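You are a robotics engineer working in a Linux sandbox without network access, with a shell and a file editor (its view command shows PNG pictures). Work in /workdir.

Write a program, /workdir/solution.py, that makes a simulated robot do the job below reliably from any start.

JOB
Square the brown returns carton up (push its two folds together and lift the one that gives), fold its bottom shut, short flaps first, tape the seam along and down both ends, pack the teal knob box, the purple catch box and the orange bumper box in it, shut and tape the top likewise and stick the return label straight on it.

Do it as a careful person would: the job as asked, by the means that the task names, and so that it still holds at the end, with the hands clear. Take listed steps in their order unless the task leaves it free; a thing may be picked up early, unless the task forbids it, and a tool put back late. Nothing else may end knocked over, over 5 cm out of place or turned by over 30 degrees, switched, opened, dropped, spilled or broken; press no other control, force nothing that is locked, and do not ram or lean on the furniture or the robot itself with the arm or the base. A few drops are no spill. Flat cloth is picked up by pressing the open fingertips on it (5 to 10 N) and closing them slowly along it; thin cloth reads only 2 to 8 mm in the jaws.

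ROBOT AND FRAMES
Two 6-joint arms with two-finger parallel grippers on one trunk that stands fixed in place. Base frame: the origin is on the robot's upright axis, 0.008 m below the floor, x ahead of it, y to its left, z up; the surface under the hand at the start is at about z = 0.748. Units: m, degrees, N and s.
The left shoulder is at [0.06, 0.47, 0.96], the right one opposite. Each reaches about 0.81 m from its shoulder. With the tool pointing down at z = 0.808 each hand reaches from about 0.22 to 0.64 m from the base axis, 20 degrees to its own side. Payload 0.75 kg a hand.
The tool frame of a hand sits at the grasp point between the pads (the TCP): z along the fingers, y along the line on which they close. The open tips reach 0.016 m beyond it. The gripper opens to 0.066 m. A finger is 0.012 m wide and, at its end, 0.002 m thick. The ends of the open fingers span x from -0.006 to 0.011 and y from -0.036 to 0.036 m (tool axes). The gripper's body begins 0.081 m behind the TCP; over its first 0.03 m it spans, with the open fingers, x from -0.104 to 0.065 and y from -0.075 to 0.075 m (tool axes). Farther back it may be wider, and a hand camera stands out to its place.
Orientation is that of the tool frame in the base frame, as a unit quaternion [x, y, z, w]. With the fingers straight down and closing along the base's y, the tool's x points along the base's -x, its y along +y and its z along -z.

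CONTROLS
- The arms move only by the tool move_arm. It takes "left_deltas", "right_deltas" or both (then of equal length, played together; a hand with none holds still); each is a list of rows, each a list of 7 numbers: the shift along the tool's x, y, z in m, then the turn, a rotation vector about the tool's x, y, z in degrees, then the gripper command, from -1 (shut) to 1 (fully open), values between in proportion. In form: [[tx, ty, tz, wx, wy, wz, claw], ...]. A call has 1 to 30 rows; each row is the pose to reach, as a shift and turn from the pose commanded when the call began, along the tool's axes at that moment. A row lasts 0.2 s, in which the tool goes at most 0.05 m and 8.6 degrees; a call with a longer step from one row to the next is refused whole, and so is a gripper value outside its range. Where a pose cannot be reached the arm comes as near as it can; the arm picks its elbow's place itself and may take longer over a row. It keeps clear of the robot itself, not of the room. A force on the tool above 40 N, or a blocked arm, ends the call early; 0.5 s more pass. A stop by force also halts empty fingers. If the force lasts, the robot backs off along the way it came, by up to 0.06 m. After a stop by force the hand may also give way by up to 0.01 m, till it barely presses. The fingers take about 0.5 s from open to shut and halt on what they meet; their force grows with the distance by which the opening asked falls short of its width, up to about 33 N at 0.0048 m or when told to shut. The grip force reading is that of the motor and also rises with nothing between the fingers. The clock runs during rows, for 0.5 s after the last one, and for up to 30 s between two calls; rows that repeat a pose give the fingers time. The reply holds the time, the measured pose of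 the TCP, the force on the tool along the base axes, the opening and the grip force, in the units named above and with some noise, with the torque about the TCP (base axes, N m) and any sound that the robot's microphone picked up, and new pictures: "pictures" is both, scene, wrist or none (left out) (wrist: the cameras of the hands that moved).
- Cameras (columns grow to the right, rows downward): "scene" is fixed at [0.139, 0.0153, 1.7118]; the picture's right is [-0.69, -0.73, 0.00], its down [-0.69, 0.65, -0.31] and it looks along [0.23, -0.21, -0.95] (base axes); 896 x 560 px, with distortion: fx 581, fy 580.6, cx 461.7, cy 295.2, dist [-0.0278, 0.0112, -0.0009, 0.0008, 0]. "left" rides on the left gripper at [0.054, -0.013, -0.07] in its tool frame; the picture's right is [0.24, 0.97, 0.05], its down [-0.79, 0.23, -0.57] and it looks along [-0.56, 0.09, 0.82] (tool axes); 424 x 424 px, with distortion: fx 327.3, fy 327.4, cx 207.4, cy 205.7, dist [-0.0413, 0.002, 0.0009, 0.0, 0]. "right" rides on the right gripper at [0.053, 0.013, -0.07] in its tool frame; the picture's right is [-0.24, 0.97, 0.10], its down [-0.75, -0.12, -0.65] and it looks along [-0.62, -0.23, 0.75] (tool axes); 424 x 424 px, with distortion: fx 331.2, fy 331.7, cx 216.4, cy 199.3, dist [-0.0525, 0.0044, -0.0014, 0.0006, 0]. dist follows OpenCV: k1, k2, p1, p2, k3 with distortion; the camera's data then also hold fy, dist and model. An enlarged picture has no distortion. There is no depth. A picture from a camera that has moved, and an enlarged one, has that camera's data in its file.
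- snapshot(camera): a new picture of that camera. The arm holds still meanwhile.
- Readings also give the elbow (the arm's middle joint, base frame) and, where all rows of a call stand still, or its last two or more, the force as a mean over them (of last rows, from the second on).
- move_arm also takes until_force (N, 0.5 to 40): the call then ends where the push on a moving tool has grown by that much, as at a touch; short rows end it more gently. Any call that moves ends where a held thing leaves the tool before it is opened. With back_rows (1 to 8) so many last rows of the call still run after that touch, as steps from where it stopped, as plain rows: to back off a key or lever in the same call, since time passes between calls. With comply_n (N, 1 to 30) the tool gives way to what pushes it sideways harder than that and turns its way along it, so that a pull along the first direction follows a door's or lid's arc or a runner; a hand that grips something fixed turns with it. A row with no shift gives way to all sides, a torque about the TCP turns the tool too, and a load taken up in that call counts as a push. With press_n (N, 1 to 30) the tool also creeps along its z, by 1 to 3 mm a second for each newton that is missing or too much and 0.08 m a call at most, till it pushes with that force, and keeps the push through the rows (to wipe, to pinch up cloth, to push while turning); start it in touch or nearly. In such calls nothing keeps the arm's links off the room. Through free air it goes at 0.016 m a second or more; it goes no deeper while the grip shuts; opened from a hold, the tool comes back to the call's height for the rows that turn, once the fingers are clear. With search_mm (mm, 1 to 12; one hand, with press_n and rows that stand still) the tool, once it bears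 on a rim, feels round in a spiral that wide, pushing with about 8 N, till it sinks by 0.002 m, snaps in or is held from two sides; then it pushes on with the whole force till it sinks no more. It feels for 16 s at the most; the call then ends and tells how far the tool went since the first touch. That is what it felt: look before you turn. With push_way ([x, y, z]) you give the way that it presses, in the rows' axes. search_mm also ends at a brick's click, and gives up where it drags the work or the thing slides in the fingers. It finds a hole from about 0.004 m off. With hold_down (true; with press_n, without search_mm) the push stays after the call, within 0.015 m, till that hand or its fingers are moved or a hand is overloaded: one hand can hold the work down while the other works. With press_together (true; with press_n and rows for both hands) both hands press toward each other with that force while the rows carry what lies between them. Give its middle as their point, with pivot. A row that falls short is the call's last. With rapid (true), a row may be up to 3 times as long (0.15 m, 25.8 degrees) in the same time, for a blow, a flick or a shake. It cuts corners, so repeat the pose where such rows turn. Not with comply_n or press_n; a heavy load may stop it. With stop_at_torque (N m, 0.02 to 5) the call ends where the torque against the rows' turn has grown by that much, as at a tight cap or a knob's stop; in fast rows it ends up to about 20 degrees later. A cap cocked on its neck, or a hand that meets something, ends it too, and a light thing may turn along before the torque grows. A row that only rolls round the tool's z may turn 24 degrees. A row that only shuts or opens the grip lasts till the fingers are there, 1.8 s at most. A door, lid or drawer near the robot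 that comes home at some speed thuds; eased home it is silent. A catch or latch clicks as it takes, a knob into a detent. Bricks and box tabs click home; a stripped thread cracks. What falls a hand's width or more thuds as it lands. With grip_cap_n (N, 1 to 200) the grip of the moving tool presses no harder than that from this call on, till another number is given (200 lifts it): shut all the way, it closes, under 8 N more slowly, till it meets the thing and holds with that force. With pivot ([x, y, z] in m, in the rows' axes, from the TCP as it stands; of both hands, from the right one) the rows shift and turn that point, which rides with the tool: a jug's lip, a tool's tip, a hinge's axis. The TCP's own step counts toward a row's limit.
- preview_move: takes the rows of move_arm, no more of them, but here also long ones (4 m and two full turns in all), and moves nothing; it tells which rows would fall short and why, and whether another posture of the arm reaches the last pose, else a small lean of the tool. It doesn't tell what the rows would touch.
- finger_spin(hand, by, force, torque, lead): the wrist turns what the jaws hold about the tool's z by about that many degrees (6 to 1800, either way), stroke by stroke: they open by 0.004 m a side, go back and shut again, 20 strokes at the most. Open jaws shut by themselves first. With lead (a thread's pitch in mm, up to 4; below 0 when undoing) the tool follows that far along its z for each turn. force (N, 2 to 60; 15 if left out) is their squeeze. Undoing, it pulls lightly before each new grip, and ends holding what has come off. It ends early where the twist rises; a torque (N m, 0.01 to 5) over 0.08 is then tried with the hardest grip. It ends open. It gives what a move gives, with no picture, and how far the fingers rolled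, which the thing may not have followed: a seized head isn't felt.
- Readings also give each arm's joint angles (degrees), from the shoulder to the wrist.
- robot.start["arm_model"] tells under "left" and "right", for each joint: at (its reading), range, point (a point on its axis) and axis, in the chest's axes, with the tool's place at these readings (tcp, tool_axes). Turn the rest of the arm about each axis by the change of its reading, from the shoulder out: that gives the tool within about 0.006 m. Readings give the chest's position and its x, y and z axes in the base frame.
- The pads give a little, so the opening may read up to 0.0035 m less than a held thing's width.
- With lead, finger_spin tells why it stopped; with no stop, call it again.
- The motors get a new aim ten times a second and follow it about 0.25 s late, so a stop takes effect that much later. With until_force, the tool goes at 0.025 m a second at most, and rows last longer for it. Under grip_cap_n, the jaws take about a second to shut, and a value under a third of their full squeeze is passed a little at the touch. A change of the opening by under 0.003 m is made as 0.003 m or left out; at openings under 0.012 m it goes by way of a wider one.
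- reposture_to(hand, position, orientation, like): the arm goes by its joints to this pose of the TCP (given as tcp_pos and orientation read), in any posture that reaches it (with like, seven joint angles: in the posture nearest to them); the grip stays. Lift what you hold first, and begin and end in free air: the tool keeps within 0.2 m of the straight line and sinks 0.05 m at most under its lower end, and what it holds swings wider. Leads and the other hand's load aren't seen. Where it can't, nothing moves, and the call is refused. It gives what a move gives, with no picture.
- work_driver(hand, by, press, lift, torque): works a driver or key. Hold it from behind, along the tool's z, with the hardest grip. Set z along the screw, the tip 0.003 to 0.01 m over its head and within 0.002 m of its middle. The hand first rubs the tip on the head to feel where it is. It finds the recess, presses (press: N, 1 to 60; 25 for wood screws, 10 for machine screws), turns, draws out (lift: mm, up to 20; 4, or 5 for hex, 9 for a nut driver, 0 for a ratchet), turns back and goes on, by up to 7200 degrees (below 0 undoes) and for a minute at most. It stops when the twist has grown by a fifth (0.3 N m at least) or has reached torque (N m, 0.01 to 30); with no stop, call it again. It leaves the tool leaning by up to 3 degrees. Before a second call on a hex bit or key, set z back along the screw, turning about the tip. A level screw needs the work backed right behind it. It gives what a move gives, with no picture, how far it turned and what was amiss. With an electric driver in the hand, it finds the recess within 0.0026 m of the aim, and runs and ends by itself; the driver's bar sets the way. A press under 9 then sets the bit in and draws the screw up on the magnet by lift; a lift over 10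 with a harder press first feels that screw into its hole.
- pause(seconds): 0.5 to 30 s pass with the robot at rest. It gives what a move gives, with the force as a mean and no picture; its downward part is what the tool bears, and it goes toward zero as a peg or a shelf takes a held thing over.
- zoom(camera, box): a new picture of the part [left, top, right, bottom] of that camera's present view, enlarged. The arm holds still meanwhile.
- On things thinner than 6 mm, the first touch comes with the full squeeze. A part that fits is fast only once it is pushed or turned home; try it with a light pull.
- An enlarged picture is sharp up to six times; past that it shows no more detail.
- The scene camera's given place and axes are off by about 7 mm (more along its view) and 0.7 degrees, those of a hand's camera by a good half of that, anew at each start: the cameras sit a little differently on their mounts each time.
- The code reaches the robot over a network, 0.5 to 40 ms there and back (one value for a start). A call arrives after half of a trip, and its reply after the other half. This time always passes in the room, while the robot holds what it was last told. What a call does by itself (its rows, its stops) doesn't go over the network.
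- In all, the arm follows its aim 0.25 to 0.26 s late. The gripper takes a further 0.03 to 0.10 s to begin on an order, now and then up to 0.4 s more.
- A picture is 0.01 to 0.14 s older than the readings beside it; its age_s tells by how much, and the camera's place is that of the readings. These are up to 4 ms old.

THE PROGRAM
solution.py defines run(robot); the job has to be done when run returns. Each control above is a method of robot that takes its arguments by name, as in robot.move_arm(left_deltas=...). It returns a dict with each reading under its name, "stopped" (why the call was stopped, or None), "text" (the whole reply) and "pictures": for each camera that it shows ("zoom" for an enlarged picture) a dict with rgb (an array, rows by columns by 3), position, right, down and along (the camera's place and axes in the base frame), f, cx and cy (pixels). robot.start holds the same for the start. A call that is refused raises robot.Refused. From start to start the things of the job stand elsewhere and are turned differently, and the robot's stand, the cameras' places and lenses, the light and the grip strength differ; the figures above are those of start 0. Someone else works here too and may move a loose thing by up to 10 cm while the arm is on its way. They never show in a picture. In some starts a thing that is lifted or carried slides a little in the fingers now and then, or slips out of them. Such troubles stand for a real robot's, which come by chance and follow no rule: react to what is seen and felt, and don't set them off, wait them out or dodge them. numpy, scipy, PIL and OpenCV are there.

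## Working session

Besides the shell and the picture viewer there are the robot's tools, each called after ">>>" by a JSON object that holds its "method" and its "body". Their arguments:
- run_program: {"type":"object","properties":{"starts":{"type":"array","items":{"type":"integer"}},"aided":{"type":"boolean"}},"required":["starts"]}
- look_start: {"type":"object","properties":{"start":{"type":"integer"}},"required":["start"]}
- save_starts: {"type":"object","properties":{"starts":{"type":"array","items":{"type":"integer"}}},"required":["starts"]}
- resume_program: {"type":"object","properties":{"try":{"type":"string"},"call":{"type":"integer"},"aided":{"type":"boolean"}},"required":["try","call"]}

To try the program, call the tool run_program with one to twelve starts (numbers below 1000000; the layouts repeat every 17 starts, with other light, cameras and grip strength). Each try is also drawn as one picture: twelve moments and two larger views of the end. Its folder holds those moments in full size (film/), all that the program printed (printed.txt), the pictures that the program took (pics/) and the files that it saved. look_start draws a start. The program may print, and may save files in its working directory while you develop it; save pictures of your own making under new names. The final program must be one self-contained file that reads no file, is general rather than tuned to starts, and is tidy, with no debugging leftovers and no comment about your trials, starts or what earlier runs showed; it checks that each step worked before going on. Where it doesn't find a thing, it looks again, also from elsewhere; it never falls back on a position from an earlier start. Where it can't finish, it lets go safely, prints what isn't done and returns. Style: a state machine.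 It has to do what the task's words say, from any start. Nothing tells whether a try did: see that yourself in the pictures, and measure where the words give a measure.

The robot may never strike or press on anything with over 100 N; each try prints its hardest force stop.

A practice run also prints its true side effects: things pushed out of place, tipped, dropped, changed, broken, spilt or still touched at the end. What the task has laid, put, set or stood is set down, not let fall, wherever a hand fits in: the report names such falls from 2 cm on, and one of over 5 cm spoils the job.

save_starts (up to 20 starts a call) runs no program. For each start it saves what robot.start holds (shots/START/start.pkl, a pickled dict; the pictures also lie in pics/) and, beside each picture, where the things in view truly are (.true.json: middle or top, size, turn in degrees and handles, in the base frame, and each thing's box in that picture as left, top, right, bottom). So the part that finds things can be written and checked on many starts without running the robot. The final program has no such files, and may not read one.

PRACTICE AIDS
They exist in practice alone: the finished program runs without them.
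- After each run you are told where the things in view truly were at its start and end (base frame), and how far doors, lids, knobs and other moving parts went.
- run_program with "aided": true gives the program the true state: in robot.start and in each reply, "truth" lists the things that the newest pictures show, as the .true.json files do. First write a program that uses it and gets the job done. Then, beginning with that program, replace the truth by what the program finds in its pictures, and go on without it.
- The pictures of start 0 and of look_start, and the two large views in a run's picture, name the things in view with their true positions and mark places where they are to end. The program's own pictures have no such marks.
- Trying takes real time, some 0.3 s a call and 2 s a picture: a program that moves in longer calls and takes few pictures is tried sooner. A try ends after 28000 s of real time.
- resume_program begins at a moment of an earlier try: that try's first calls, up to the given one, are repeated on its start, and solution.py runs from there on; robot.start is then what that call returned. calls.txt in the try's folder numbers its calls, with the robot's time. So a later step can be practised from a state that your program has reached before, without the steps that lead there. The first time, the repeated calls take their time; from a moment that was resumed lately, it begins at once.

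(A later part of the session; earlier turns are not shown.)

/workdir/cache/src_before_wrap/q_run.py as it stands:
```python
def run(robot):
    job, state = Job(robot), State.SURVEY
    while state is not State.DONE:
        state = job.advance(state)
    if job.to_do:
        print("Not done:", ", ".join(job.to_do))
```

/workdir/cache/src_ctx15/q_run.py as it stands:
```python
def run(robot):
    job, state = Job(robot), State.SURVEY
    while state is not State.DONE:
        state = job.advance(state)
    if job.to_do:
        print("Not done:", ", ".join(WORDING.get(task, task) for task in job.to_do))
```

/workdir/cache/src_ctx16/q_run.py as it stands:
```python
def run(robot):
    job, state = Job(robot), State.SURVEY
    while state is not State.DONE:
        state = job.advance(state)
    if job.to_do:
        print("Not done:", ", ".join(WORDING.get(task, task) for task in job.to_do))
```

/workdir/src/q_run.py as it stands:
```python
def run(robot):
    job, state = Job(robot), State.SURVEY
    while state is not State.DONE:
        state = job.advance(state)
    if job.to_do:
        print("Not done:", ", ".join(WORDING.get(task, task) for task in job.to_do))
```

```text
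truly, at the start (base frame, m): brown returns carton middle [0.319, -0.143, 0.752], turned -79.0 degrees; teal knob box middle [0.265, 0.038, 0.768], turned 31.0 degrees; brown returns carton inside top [0.275, -0.151, 0.828], turned -79.0 degrees; purple catch box middle [0.44, 0.148, 0.767], turned -107.0 degrees; orange bumper box middle [0.31, 0.184, 0.765], turned -117.0 degrees; return label middle [0.561, 0.104, 0.825], turned -99.0 degrees; brown returns carton back wall middle [0.347, -0.29, 0.761], turned to 178.0 degrees (shut 90.0, open 0.0); brown returns carton back top flap middle [0.434, -0.274, 0.761], turned to 0.0 degrees (shut 90.0, open 0.0); brown returns carton front top flap middle [0.406, -0.126, 0.752], turned to 0.0 degrees (shut 90.0, open 0.0); brown returns carton left wall middle [0.312, -0.109, 0.758], turned to 2.0 degrees (shut 90.0, open 0.0); brown returns carton left top flap middle [0.396, -0.093, 0.758], turned to 0.0 degrees (shut 90.0, open 0.0); brown returns carton back bottom flap middle [0.26, -0.307, 0.761], turned to 0.0 degrees (shut 90.0, open 0.0); brown returns carton front bottom flap middle [0.232, -0.16, 0.752], turned to 0.0 degrees (shut 90.0, open 0.0); brown returns carton left bottom flap middle [0.229, -0.124, 0.758], turned to 0.0 degrees (shut 90.0, open 0.0); carton leaflet middle [0.643, -0.206, 0.882], turned -99.0 degrees; label feeder middle [0.587, 0.1, 0.787], turned -99.0 degrees
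truly, at the end (base frame, m): brown returns carton middle [0.407, -0.097, 0.802], turned -34.0 degrees; purple catch box middle [0.348, -0.127, 0.774], turned -125.0 degrees; return label middle [0.383, -0.131, 0.855], turned -127.0 degrees; red tape gun middle [0.384, -0.499, 0.779], turned 31.0 degrees; door panel middle [0.321, 0.315, 0.765], turned -19.0 degrees; plain stile middle [0.472, 0.406, 0.759], turned 163.0 degrees; locking bar middle [0.339, 0.676, 0.76], turned -101.0 degrees; door panel middle [0.487, 0.284, 0.765], turned -31.0 degrees; brown returns carton back wall middle [0.32, -0.223, 0.802], turned to 89.7 degrees (shut 90.0, open 0.0); brown returns carton back top flap middle [0.341, -0.191, 0.853], turned to 90.4 degrees (shut 90.0, open 0.0); brown returns carton right top flap middle [0.424, -0.201, 0.847], turned to 93.5 degrees (shut 90.0, open 0.0); brown returns carton right wall middle [0.456, -0.223, 0.802], turned to 90.3 degrees (shut 90.0, open 0.0)
truly, parts that move: brown returns carton back wall turns from 90 (shut) to 0 (open) degrees: 178 at the start, 45 to 178 on the way, 89.7 at the end; brown returns carton back top flap turns from 90 (shut) to 0 (open) degrees: 0 at the start, -2.8 to 90.6 on the way, 90.4 at the end; brown returns carton front top flap turns from 90 (shut) to 0 (open) degrees: 0 at the start, -1.8 to 90.4 on the way, 90.4 at the end; brown returns carton left wall turns from 90 (shut) to 0 (open) degrees: 2 at the start, 2 to 135 on the way, 90.3 at the end; brown returns carton left top flap turns from 90 (shut) to 0 (open) degrees: 0 at the start, -1.9 to 157.1 on the way, 91.8 at the end; brown returns carton back bottom flap turns from 90 (shut) to 0 (open) degrees: 0 at the start, -11.4 to 90.5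 on the way, 90 at the end; brown returns carton front bottom flap turns from 90 (shut) to 0 (open) degrees: 0 at the start, -8.3 to 90.5 on the way, 90 at the end; brown returns carton left bottom flap turns from 90 (shut) to 0 (open) degrees: 0 at the start, 0 to 154.9 on the way, 89.7 at the end
Setback in PACK: the fingers have come down on the purple catch box

start 707: the program ran to its end; ended at 1914 s after 914 calls; force stops 0; side effects: none; picture: runs/103_start707/film.png
truly, at the start (base frame, m): brown returns carton middle [0.531, -0.137, 0.748], turned -105.0 degrees; teal knob box middle [0.402, 0.041, 0.764], turned 4.0 degrees; brown returns carton inside top [0.488, -0.126, 0.825], turned -105.0 degrees; purple catch box middle [0.544, 0.079, 0.763], turned -51.0 degrees; orange bumper box middle [0.406, 0.161, 0.761], turned -22.0 degrees; return label middle [0.656, 0.113, 0.822], turned -89.0 degrees; brown returns carton back bottom flap middle [0.406, -0.259, 0.758], turned to 0.0 degrees (shut 90.0, open 0.0); door panel middle [0.396, 0.278, 0.762], turned -9.0 degrees; brown returns carton front bottom flap middle [0.445, -0.114, 0.748], turned to 0.0 degrees (shut 90.0, open 0.0); brown returns carton back wall middle [0.492, -0.282, 0.758], turned to 178.0 degrees (shut 90.0, open 0.0); brown returns carton left bottom flap middle [0.458, -0.081, 0.755], turned to 0.0 degrees (shut 90.0, open 0.0); brown returns carton left wall middle [0.54, -0.103, 0.755], turned to 2.0 degrees (shut 90.0, open 0.0); brown returns carton back top flap middle [0.577, -0.305, 0.758], turned to 0.0 degrees (shut 90.0, open 0.0); door panel middle [0.546, 0.284, 0.762], turned 4.0 degrees; brown returns carton front top flap middle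 [0.617, -0.16, 0.748], turned to 0.0 degrees (shut 90.0, open 0.0); brown returns carton left top flap middle [0.622, -0.125, 0.755], turned to 0.0 degrees (shut 90.0, open 0.0)
truly, at the end (base frame, m): brown returns carton middle [0.493, -0.093, 0.799], turned -43.0 degrees; return label middle [0.461, -0.128, 0.852], turned -134.0 degrees; door panel middle [0.396, 0.278, 0.762], turned -9.0 degrees; brown returns carton back wall middle [0.393, -0.21, 0.799], turned to 92.5 degrees (shut 90.0, open 0.0); brown returns carton back top flap middle [0.419, -0.182, 0.85], turned to 90.2 degrees (shut 90.0, open 0.0); plain stile middle [0.507, 0.386, 0.757], turned -177.0 degrees; brown returns carton right top flap middle [0.496, -0.203, 0.844], turned to 92.6 degrees (shut 90.0, open 0.0); red tape gun middle [0.552, -0.506, 0.776], turned 7.0 degrees; brown returns carton right wall middle [0.525, -0.228, 0.799], turned to 87.5 degrees (shut 90.0, open 0.0); brown returns carton left top flap middle [0.39, -0.1, 0.844], turned to 92.7 degrees (shut 90.0, open 0.0); brown returns carton back bottom flap middle [0.419, -0.182, 0.748], turned to 90.0 degrees (shut 90.0, open 0.0); door panel middle [0.546, 0.284, 0.762], turned 4.0 degrees; brown returns carton front top flap middle [0.467, -0.121, 0.85], turned to 90.3 degrees (shut 90.0, open 0.0)
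truly, parts that move: brown returns carton back bottom flap turns from 90 (shut) to 0 (open) degrees: 0 at the start, -4.9 to 90.4 on the way, 90 at the end; brown returns carton front bottom flap turns from 90 (shut) to 0 (open) degrees: 0 at the start, -2.4 to 90.4 on the way, 90 at the end; brown returns carton back wall turns from 90 (shut) to 0 (open) degrees: 178 at the start, 45 to 178 on the way, 92.5 at the end; brown returns carton left bottom flap turns from 90 (shut) to 0 (open) degrees: 0 at the start, -4.1 to 154.6 on the way, 89.7 at the end; brown returns carton left wall turns from 90 (shut) to 0 (open) degrees: 2 at the start, 2 to 135 on the way, 87.5 at the end; brown returns carton back top flap turns from 90 (shut) to 0 (open) degrees: 0 at the start, -3.8 to 90.4 on the way, 90.2 at the end; brown returns carton front top flap turns from 90 (shut) to 0 (open) degrees: 0 at the start, -0.5 to 90.4 on the way, 90.3 at the end; brown returns carton left top flap turns from 90 (shut) to 0 (open) degrees: 0 at the start, -7.5 to 163.2 on the way, 92.7 at the end
Setback in OPEN_UP: the carton has not opened
Setback in OPEN_UP: the carton has not opened
Setback in OPEN_UP: the carton has not opened
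Setback in OPEN_UP: the carton has not opened
Setback in OPEN_UP: the carton has not opened
Setback in OPEN_UP: the carton has not opened
Setback in PACK: the fingers have come down on the teal knob box
Setback in CREASE_SHORT: a short flap has sprung back
Setback in CHECK_TAPE: some tape is missing

start 708: the program ran to its end; ended at 1494 s after 673 calls; force stops 0; side effects: none; picture: runs/103_start708/film.png
truly, at the start (base frame, m): brown returns carton middle [0.408, -0.138, 0.744], turned -84.0 degrees; teal knob box middle [0.297, 0.094, 0.76], turned 6.0 degrees; brown returns carton inside top [0.364, -0.143, 0.821], turned -84.0 degrees; purple catch box middle [0.41, 0.083, 0.759], turned -66.0 degrees; orange bumper box middle [0.362, 0.172, 0.757], turned 0.0 degrees; return label middle [0.521, 0.112, 0.817], turned -82.0 degrees; door panel middle [0.331, 0.259, 0.757], turned -4.0 degrees; door panel middle [0.459, 0.253, 0.757], turned 7.0 degrees; label feeder middle [0.547, 0.115, 0.78], turned -82.0 degrees; brown returns carton back bottom flap middle [0.335, -0.297, 0.753], turned to 0.0 degrees (shut 90.0, open 0.0); brown returns carton back wall middle [0.424, -0.287, 0.753], turned to 178.0 degrees (shut 90.0, open 0.0); brown returns carton front bottom flap middle [0.32, -0.148, 0.744], turned to 0.0 degrees (shut 90.0, open 0.0); brown returns carton left bottom flap middle [0.32, -0.112, 0.75], turned to 0.0 degrees (shut 90.0, open 0.0); brown returns carton left wall middle [0.404, -0.103, 0.75], turned to 2.0 degrees (shut 90.0, open 0.0); brown returns carton back top flap middle [0.512, -0.278, 0.753], turned to 0.0 degrees (shut 90.0, open 0.0); brown returns carton front top flap middle [0.496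, -0.129, 0.744], turned to 0.0 degrees (shut 90.0, open 0.0)
truly, at the end (base frame, m): brown returns carton middle [0.405, -0.105, 0.794], turned -35.0 degrees; return label middle [0.377, -0.137, 0.847], turned -126.0 degrees; red tape gun middle [0.378, -0.47, 0.771], turned -22.0 degrees; plain stile middle [0.408, 0.373, 0.752], turned 177.0 degrees; door panel middle [0.331, 0.259, 0.757], turned -4.0 degrees; door panel middle [0.459, 0.253, 0.757], turned 7.0 degrees; brown returns carton back wall middle [0.317, -0.231, 0.795], turned to 90.3 degrees (shut 90.0, open 0.0); brown returns carton back top flap middle [0.339, -0.2, 0.845], turned to 90.7 degrees (shut 90.0, open 0.0); brown returns carton right top flap middle [0.421, -0.21, 0.837], turned to 96.3 degrees (shut 90.0, open 0.0); brown returns carton right wall middle [0.453, -0.232, 0.795], turned to 89.7 degrees (shut 90.0, open 0.0)
truly, parts that move: brown returns carton back bottom flap turns from 90 (shut) to 0 (open) degrees: 0 at the start, -5.2 to 90.6 on the way, 90 at the end; brown returns carton back wall turns from 90 (shut) to 0 (open) degrees: 178 at the start, 45 to 178 on the way, 90.3 at the end; brown returns carton front bottom flap turns from 90 (shut) to 0 (open) degrees: 0 at the start, 0 to 90.8 on the way, 90 at the end; brown returns carton left bottom flap turns from 90 (shut) to 0 (open) degrees: 0 at the start, 0 to 161.9 on the way, 89.7 at the end; brown returns carton left wall turns from 90 (shut) to 0 (open) degrees: 2 at the start, 2 to 135 on the way, 89.7 at the end; brown returns carton back top flap turns from 90 (shut) to 0 (open) degrees: 0 at the start, -2.5 to 90.8 on the way, 90.7 at the end; brown returns carton front top flap turns from 90 (shut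) to 0 (open) degrees: 0 at the start, -1.5 to 90.9 on the way, 90.7 at the end; brown returns carton left top flap turns from 90 (shut) to 0 (open) degrees: 0 at the start, -0.8 to 162.3 on the way, 95.8 at the end
Setback in MAKE_ROOM: the purple catch box has come to lie out of the left hand's reach
Setback in CHECK_TAPE: some tape is missing

start 709: the program ran to its end; ended at 1282 s after 590 calls; force stops 0; side effects: none; picture: runs/103_start709/film.png
truly, at the start (base frame, m): brown returns carton middle [0.362, -0.17, 0.744], turned -81.0 degrees; teal knob box middle [0.317, 0.003, 0.76], turned -27.0 degrees; brown returns carton inside top [0.318, -0.177, 0.82], turned -81.0 degrees; purple catch box middle [0.426, 0.005, 0.759], turned 91.0 degrees; orange bumper box middle [0.33, 0.119, 0.757], turned -157.0 degrees; return label middle [0.581, 0.072, 0.817], turned -84.0 degrees; door panel middle [0.326, 0.207, 0.757], turned 4.0 degrees; brown returns carton back wall middle [0.386, -0.318, 0.753], turned to 178.0 degrees (shut 90.0, open 0.0); brown returns carton back bottom flap middle [0.298, -0.332, 0.753], turned to 0.0 degrees (shut 90.0, open 0.0); door panel middle [0.474, 0.215, 0.757], turned 15.0 degrees; brown returns carton left wall middle [0.356, -0.135, 0.75], turned to 2.0 degrees (shut 90.0, open 0.0); brown returns carton front bottom flap middle [0.274, -0.184, 0.744], turned to 0.0 degrees (shut 90.0, open 0.0); brown returns carton left bottom flap middle [0.273, -0.149, 0.75], turned to 0.0 degrees (shut 90.0, open 0.0); brown returns carton back top flap middle [0.474, -0.303, 0.753], turned to 0.0 degrees (shut 90.0, open 0.0); brown returns carton left top flap middle [0.44, -0.121, 0.75],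 turned to 0.0 degrees (shut 90.0, open 0.0); brown returns carton front top flap middle [0.45, -0.155, 0.744], turned to 0.0 degrees (shut 90.0, open 0.0)
truly, at the end (base frame, m): brown returns carton middle [0.441, -0.101, 0.794], turned -33.0 degrees; return label middle [0.413, -0.139, 0.847], turned -125.0 degrees; locking bar middle [0.28, 0.501, 0.751], turned -91.0 degrees; red tape gun middle [0.464, -0.509, 0.771], turned -6.0 degrees; plain stile middle [0.429, 0.314, 0.752], turned -176.0 degrees; door panel middle [0.326, 0.207, 0.757], turned 4.0 degrees; brown returns carton back wall middle [0.357, -0.23, 0.794], turned to 90.7 degrees (shut 90.0, open 0.0); brown returns carton back top flap middle [0.378, -0.198, 0.845], turned to 90.3 degrees (shut 90.0, open 0.0); door panel middle [0.474, 0.215, 0.757], turned 15.0 degrees; brown returns carton right top flap middle [0.46, -0.207, 0.841], turned to 90.2 degrees (shut 90.0, open 0.0)
truly, parts that move: brown returns carton back wall turns from 90 (shut) to 0 (open) degrees: 178 at the start, 45 to 178 on the way, 90.7 at the end; brown returns carton back bottom flap turns from 90 (shut) to 0 (open) degrees: 0 at the start, -6.3 to 90.5 on the way, 90 at the end; brown returns carton left wall turns from 90 (shut) to 0 (open) degrees: 2 at the start, 2 to 135 on the way, 89.3 at the end; brown returns carton front bottom flap turns from 90 (shut) to 0 (open) degrees: 0 at the start, -2.5 to 90.6 on the way, 90 at the end; brown returns carton left bottom flap turns from 90 (shut) to 0 (open) degrees: 0 at the start, 0 to 156.3 on the way, 89.7 at the end; brown returns carton back top flap turns from 90 (shut) to 0 (open) degrees: 0 at the start, -2.5 to 90.4 on the way, 90.3 at the end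; brown returns carton left top flap turns from 90 (shut) to 0 (open) degrees: 0 at the start, -1.3 to 159.6 on the way, 90.8 at the end; brown returns carton front top flap turns from 90 (shut) to 0 (open) degrees: 0 at the start, -1.6 to 90.6 on the way, 90.3 at the end

start 710: the program ran to its end; ended at 1272 s after 587 calls; force stops 0; side effects: none; picture: runs/103_start710/film.png
truly, at the start (base frame, m): brown returns carton middle [0.429, -0.13, 0.74], turned -95.0 degrees; teal knob box middle [0.383, 0.149, 0.757], turned -165.0 degrees; brown returns carton inside top [0.385, -0.127, 0.816], turned -95.0 degrees; purple catch box middle [0.495, 0.078, 0.756], turned -95.0 degrees; orange bumper box middle [0.374, 0.044, 0.754], turned 146.0 degrees; return label middle [0.609, 0.075, 0.813], turned -86.0 degrees; brown returns carton back bottom flap middle [0.328, -0.272, 0.749], turned to 0.0 degrees (shut 90.0, open 0.0); brown returns carton back wall middle [0.417, -0.28, 0.749], turned to 178.0 degrees (shut 90.0, open 0.0); brown returns carton front bottom flap middle [0.341, -0.123, 0.74], turned to 0.0 degrees (shut 90.0, open 0.0); brown returns carton left bottom flap middle [0.348, -0.088, 0.746], turned to 0.0 degrees (shut 90.0, open 0.0); door panel middle [0.387, 0.247, 0.753], turned 9.0 degrees; brown returns carton left wall middle [0.432, -0.095, 0.746], turned to 2.0 degrees (shut 90.0, open 0.0); brown returns carton back top flap middle [0.505, -0.287, 0.749], turned to 0.0 degrees (shut 90.0, open 0.0); brown returns carton front top flap middle [0.518, -0.138, 0.74], turned to 0.0 degrees (shut 90.0, open 0.0); brown returns carton left top flap middle [0.517, -0.103, 0.746], turned to 0.0 degrees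 (shut 90.0, open 0.0); door panel middle [0.528, 0.264, 0.753], turned 4.0 degrees
truly, at the end (base frame, m): brown returns carton middle [0.456, -0.098, 0.79], turned -41.0 degrees; return label middle [0.425, -0.133, 0.843], turned -131.0 degrees; red tape gun middle [0.492, -0.488, 0.767], turned 49.0 degrees; door panel middle [0.387, 0.247, 0.753], turned 9.0 degrees; plain stile middle [0.508, 0.356, 0.747], turned 179.0 degrees; brown returns carton back wall middle [0.358, -0.217, 0.79], turned to 91.4 degrees (shut 90.0, open 0.0); brown returns carton back top flap middle [0.383, -0.188, 0.841], turned to 90.3 degrees (shut 90.0, open 0.0); door panel middle [0.528, 0.264, 0.753], turned 4.0 degrees; brown returns carton right top flap middle [0.462, -0.206, 0.835], turned to 93.4 degrees (shut 90.0, open 0.0)
truly, parts that move: brown returns carton back bottom flap turns from 90 (shut) to 0 (open) degrees: 0 at the start, -5.6 to 90.4 on the way, 90 at the end; brown returns carton back wall turns from 90 (shut) to 0 (open) degrees: 178 at the start, 45 to 178 on the way, 91.4 at the end; brown returns carton front bottom flap turns from 90 (shut) to 0 (open) degrees: 0 at the start, -2.6 to 91 on the way, 90 at the end; brown returns carton left bottom flap turns from 90 (shut) to 0 (open) degrees: 0 at the start, 0 to 135.2 on the way, 89.7 at the end; brown returns carton left wall turns from 90 (shut) to 0 (open) degrees: 2 at the start, 2 to 135 on the way, 88.6 at the end; brown returns carton back top flap turns from 90 (shut) to 0 (open) degrees: 0 at the start, -6.9 to 90.5 on the way, 90.3 at the end; brown returns carton front top flap turns from 90 (shut) to 0 (open) degrees: 0 at the start, -2.6 to 90.4 on the way, 90.3 at the end; brown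 returns carton left top flap turns from 90 (shut) to 0 (open) degrees: 0 at the start, -4.2 to 137.4 on the way, 90 at the end

start 711: the program ran to its end; ended at 1344 s after 632 calls; force stops 0; side effects: none; picture: runs/103_start711/film.png
truly, at the start (base frame, m): brown returns carton middle [0.415, -0.106, 0.744], turned -89.0 degrees; teal knob box middle [0.327, 0.061, 0.761], turned -16.0 degrees; brown returns carton inside top [0.371, -0.107, 0.821], turned -89.0 degrees; purple catch box middle [0.414, 0.151, 0.76], turned 84.0 degrees; orange bumper box middle [0.304, 0.163, 0.758], turned -74.0 degrees; return label middle [0.534, 0.127, 0.818], turned -89.0 degrees; brown returns carton left bottom flap middle [0.329, -0.073, 0.751], turned to 0.0 degrees (shut 90.0, open 0.0); brown returns carton front bottom flap middle [0.326, -0.108, 0.744], turned to 0.0 degrees (shut 90.0, open 0.0); door panel middle [0.32, 0.292, 0.758], turned 1.0 degrees; brown returns carton left wall middle [0.414, -0.071, 0.751], turned to 2.0 degrees (shut 90.0, open 0.0); brown returns carton back bottom flap middle [0.33, -0.258, 0.753], turned to 0.0 degrees (shut 90.0, open 0.0); door panel middle [0.456, 0.295, 0.758], turned 1.0 degrees; label feeder middle [0.56, 0.128, 0.78], turned -89.0 degrees; brown returns carton back wall middle [0.419, -0.256, 0.753], turned to 178.0 degrees (shut 90.0, open 0.0); brown returns carton left top flap middle [0.499, -0.069, 0.751], turned to 0.0 degrees (shut 90.0, open 0.0); brown returns carton front top flap middle [0.504, -0.104, 0.744], turned to 0.0 degrees (shut 90.0, open 0.0)
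truly, at the end (base frame, m): brown returns carton middle [0.413, -0.1, 0.795], turned -34.0 degrees; return label middle [0.383, -0.136, 0.847], turned -124.0 degrees; locking bar middle [0.303, 0.598, 0.752], turned -95.0 degrees; plain stile middle [0.427, 0.394, 0.752], turned -179.0 degrees; door panel middle [0.32, 0.292, 0.758], turned 1.0 degrees; red tape gun middle [0.452, -0.485, 0.772], turned 64.0 degrees; door panel middle [0.456, 0.295, 0.758], turned 1.0 degrees; brown returns carton back wall middle [0.33, -0.229, 0.795], turned to 91.6 degrees (shut 90.0, open 0.0); brown returns carton back top flap middle [0.352, -0.197, 0.845], turned to 90.4 degrees (shut 90.0, open 0.0); brown returns carton right top flap middle [0.432, -0.206, 0.839], turned to 93.6 degrees (shut 90.0, open 0.0); brown returns carton right wall middle [0.464, -0.227, 0.795], turned to 88.4 degrees (shut 90.0, open 0.0)
truly, parts that move: brown returns carton left bottom flap turns from 90 (shut) to 0 (open) degrees: 0 at the start, 0 to 157.3 on the way, 89.7 at the end; brown returns carton front bottom flap turns from 90 (shut) to 0 (open) degrees: 0 at the start, 0 to 90.7 on the way, 90 at the end; brown returns carton left wall turns from 90 (shut) to 0 (open) degrees: 2 at the start, 2 to 135 on the way, 88.4 at the end; brown returns carton back bottom flap turns from 90 (shut) to 0 (open) degrees: 0 at the start, -6.7 to 90.5 on the way, 90 at the end; brown returns carton back wall turns from 90 (shut) to 0 (open) degrees: 178 at the start, 45 to 178 on the way, 91.6 at the end; brown returns carton left top flap turns from 90 (shut) to 0 (open) degrees: 0 at the start, -2.9 to 156.5 on the way, 90.5 at the end; brown returns carton front top flap turns from 90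 (shut) to 0 (open) degrees: 0 at the start, -2.8 to 90.4 on the way, 90.3 at the end; brown returns carton back top flap turns from 90 (shut) to 0 (open) degrees: 0 at the start, -2.8 to 90.5 on the way, 90.4 at the end
Setback in CHECK_TAPE: some tape is missing
```

```bash
cd /workdir && cmp solution.py runs/103_start700/solution.py && echo same; mkdir -p cache/src_ctx18 && cp src/p*.py src/q_run.py cache/src_ctx18/ && cp solution.py cache/final_103.py; cat exp/t_ends.py; ls runs/103_start700 runs/103_start700/film; ls runs/103_start700/pics | wc -l; RUNS='103*' python3 exp/t_ends.py; ls -la v/ends*
```

```text
same
"""RUNS='098*' python3 exp/t_ends.py : montages v/endsK.jpg of the tape checks (last of bottom, last of top) and the end view"""
import glob, json, os, sys, numpy as np
from PIL import Image, ImageDraw
rows=[]
for run in sorted(glob.glob('runs/'+os.environ.get('RUNS','098*'))):
    out=[]
    for p in sorted(glob.glob(run+'/pics/*_right.json'), key=lambda p:int(p.split('/')[-1].split('_')[0])):
        c=json.load(open(p)); n=int(p.split('/')[-1].split('_')[0])
        lp=run+'/pics/%03d_left.json'%(n-1); zp=run+'/pics/%03d_zoom.json'%(n-2)
        if n>150 and os.path.exists(lp) and os.path.exists(zp):
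            az=np.degrees(np.arctan2(c['along'][1],c['along'][0]))
            if az>70 and c['position'][0]>0.42 and c['position'][1]<-0.3: out.append(n)
    groups=[n for n,m in zip(out,out[1:]+[9999]) if m-n>130]
    print(run,out,groups)
    ims=[]
    for n in groups[-2:]:
        ims+=[Image.open(run+'/pics/%03d_left.png'%(n-1)).rotate(180), Image.open(run+'/pics/%03d_right.png'%n).rotate(180)]
    z=sorted(glob.glob(run+'/pics/*_zoom.png'), key=lambda p:int(p.split('/')[-1].split('_')[0]))[-1]
    im=Image.open(z); w,h=im.size; ims.append(im.crop((w//2-h*3//8,h//8,w//2+h*3//8,h*7//8)))
    R=Image.new('RGB',(5*300,300))
    for k,im in enumerate(ims): R.paste(im.convert('RGB').resize((300,300),Image.LANCZOS),(300*k,0))
    d=ImageDraw.Draw(R); d.rectangle([0,0,110,12],fill='black'); d.text((1,0),run[5:],fill='yellow')
    rows.append(R)
for k in range(0,len(rows),4):
    W=Image.new('RGB',(1500,300*len(rows[k:k+4])))
    for j,R in enumerate(rows[k:k+4]): W.paste(R,(0,300*j))
    W.save('v/ends%d.jpg'%(k//4),quality=88)
runs/103_start700:
calls.txt
film
film.png
pics
printed.txt
solution.py

runs/103_start700/film:
00_0s.png
01_41s.png
02_104s.png
03_163s.png
04_257s.png
05_322s.png
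06_449s.png
07_570s.png
08_782s.png
09_1073s.png
10_1193s.png
11_1343s.png
420
runs/103_start700 [293, 297, 312, 629] [312, 629]
runs/103_start701 [287, 291, 617] [291, 617]
runs/103_start702 [281, 285, 572] [285, 572]
runs/103_start703 [288, 292, 610] [292, 610]
runs/103_start704 [329, 334, 701, 706, 711, 759] [334, 759]
runs/103_start705 [286, 290, 634] [290, 634]
runs/103_start706 [271, 275, 606] [275, 606]
runs/103_start707 [481, 486, 876, 881, 886, 934] [486, 934]
runs/103_start708 [338, 343, 348, 397, 691] [397, 691]
runs/103_start709 [307, 312, 604] [312, 604]
runs/103_start710 [297, 301, 603] [301, 603]
runs/103_start711 [273, 278, 283, 346, 351, 646] [351, 646]
-rw-r--r-- 1 agent agent 384213 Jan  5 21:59 v/ends0.jpg
-rw-r--r-- 1 agent agent 412938 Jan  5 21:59 v/ends1.jpg
-rw-r--r-- 1 agent agent 422032 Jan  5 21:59 v/ends2.jpg
```

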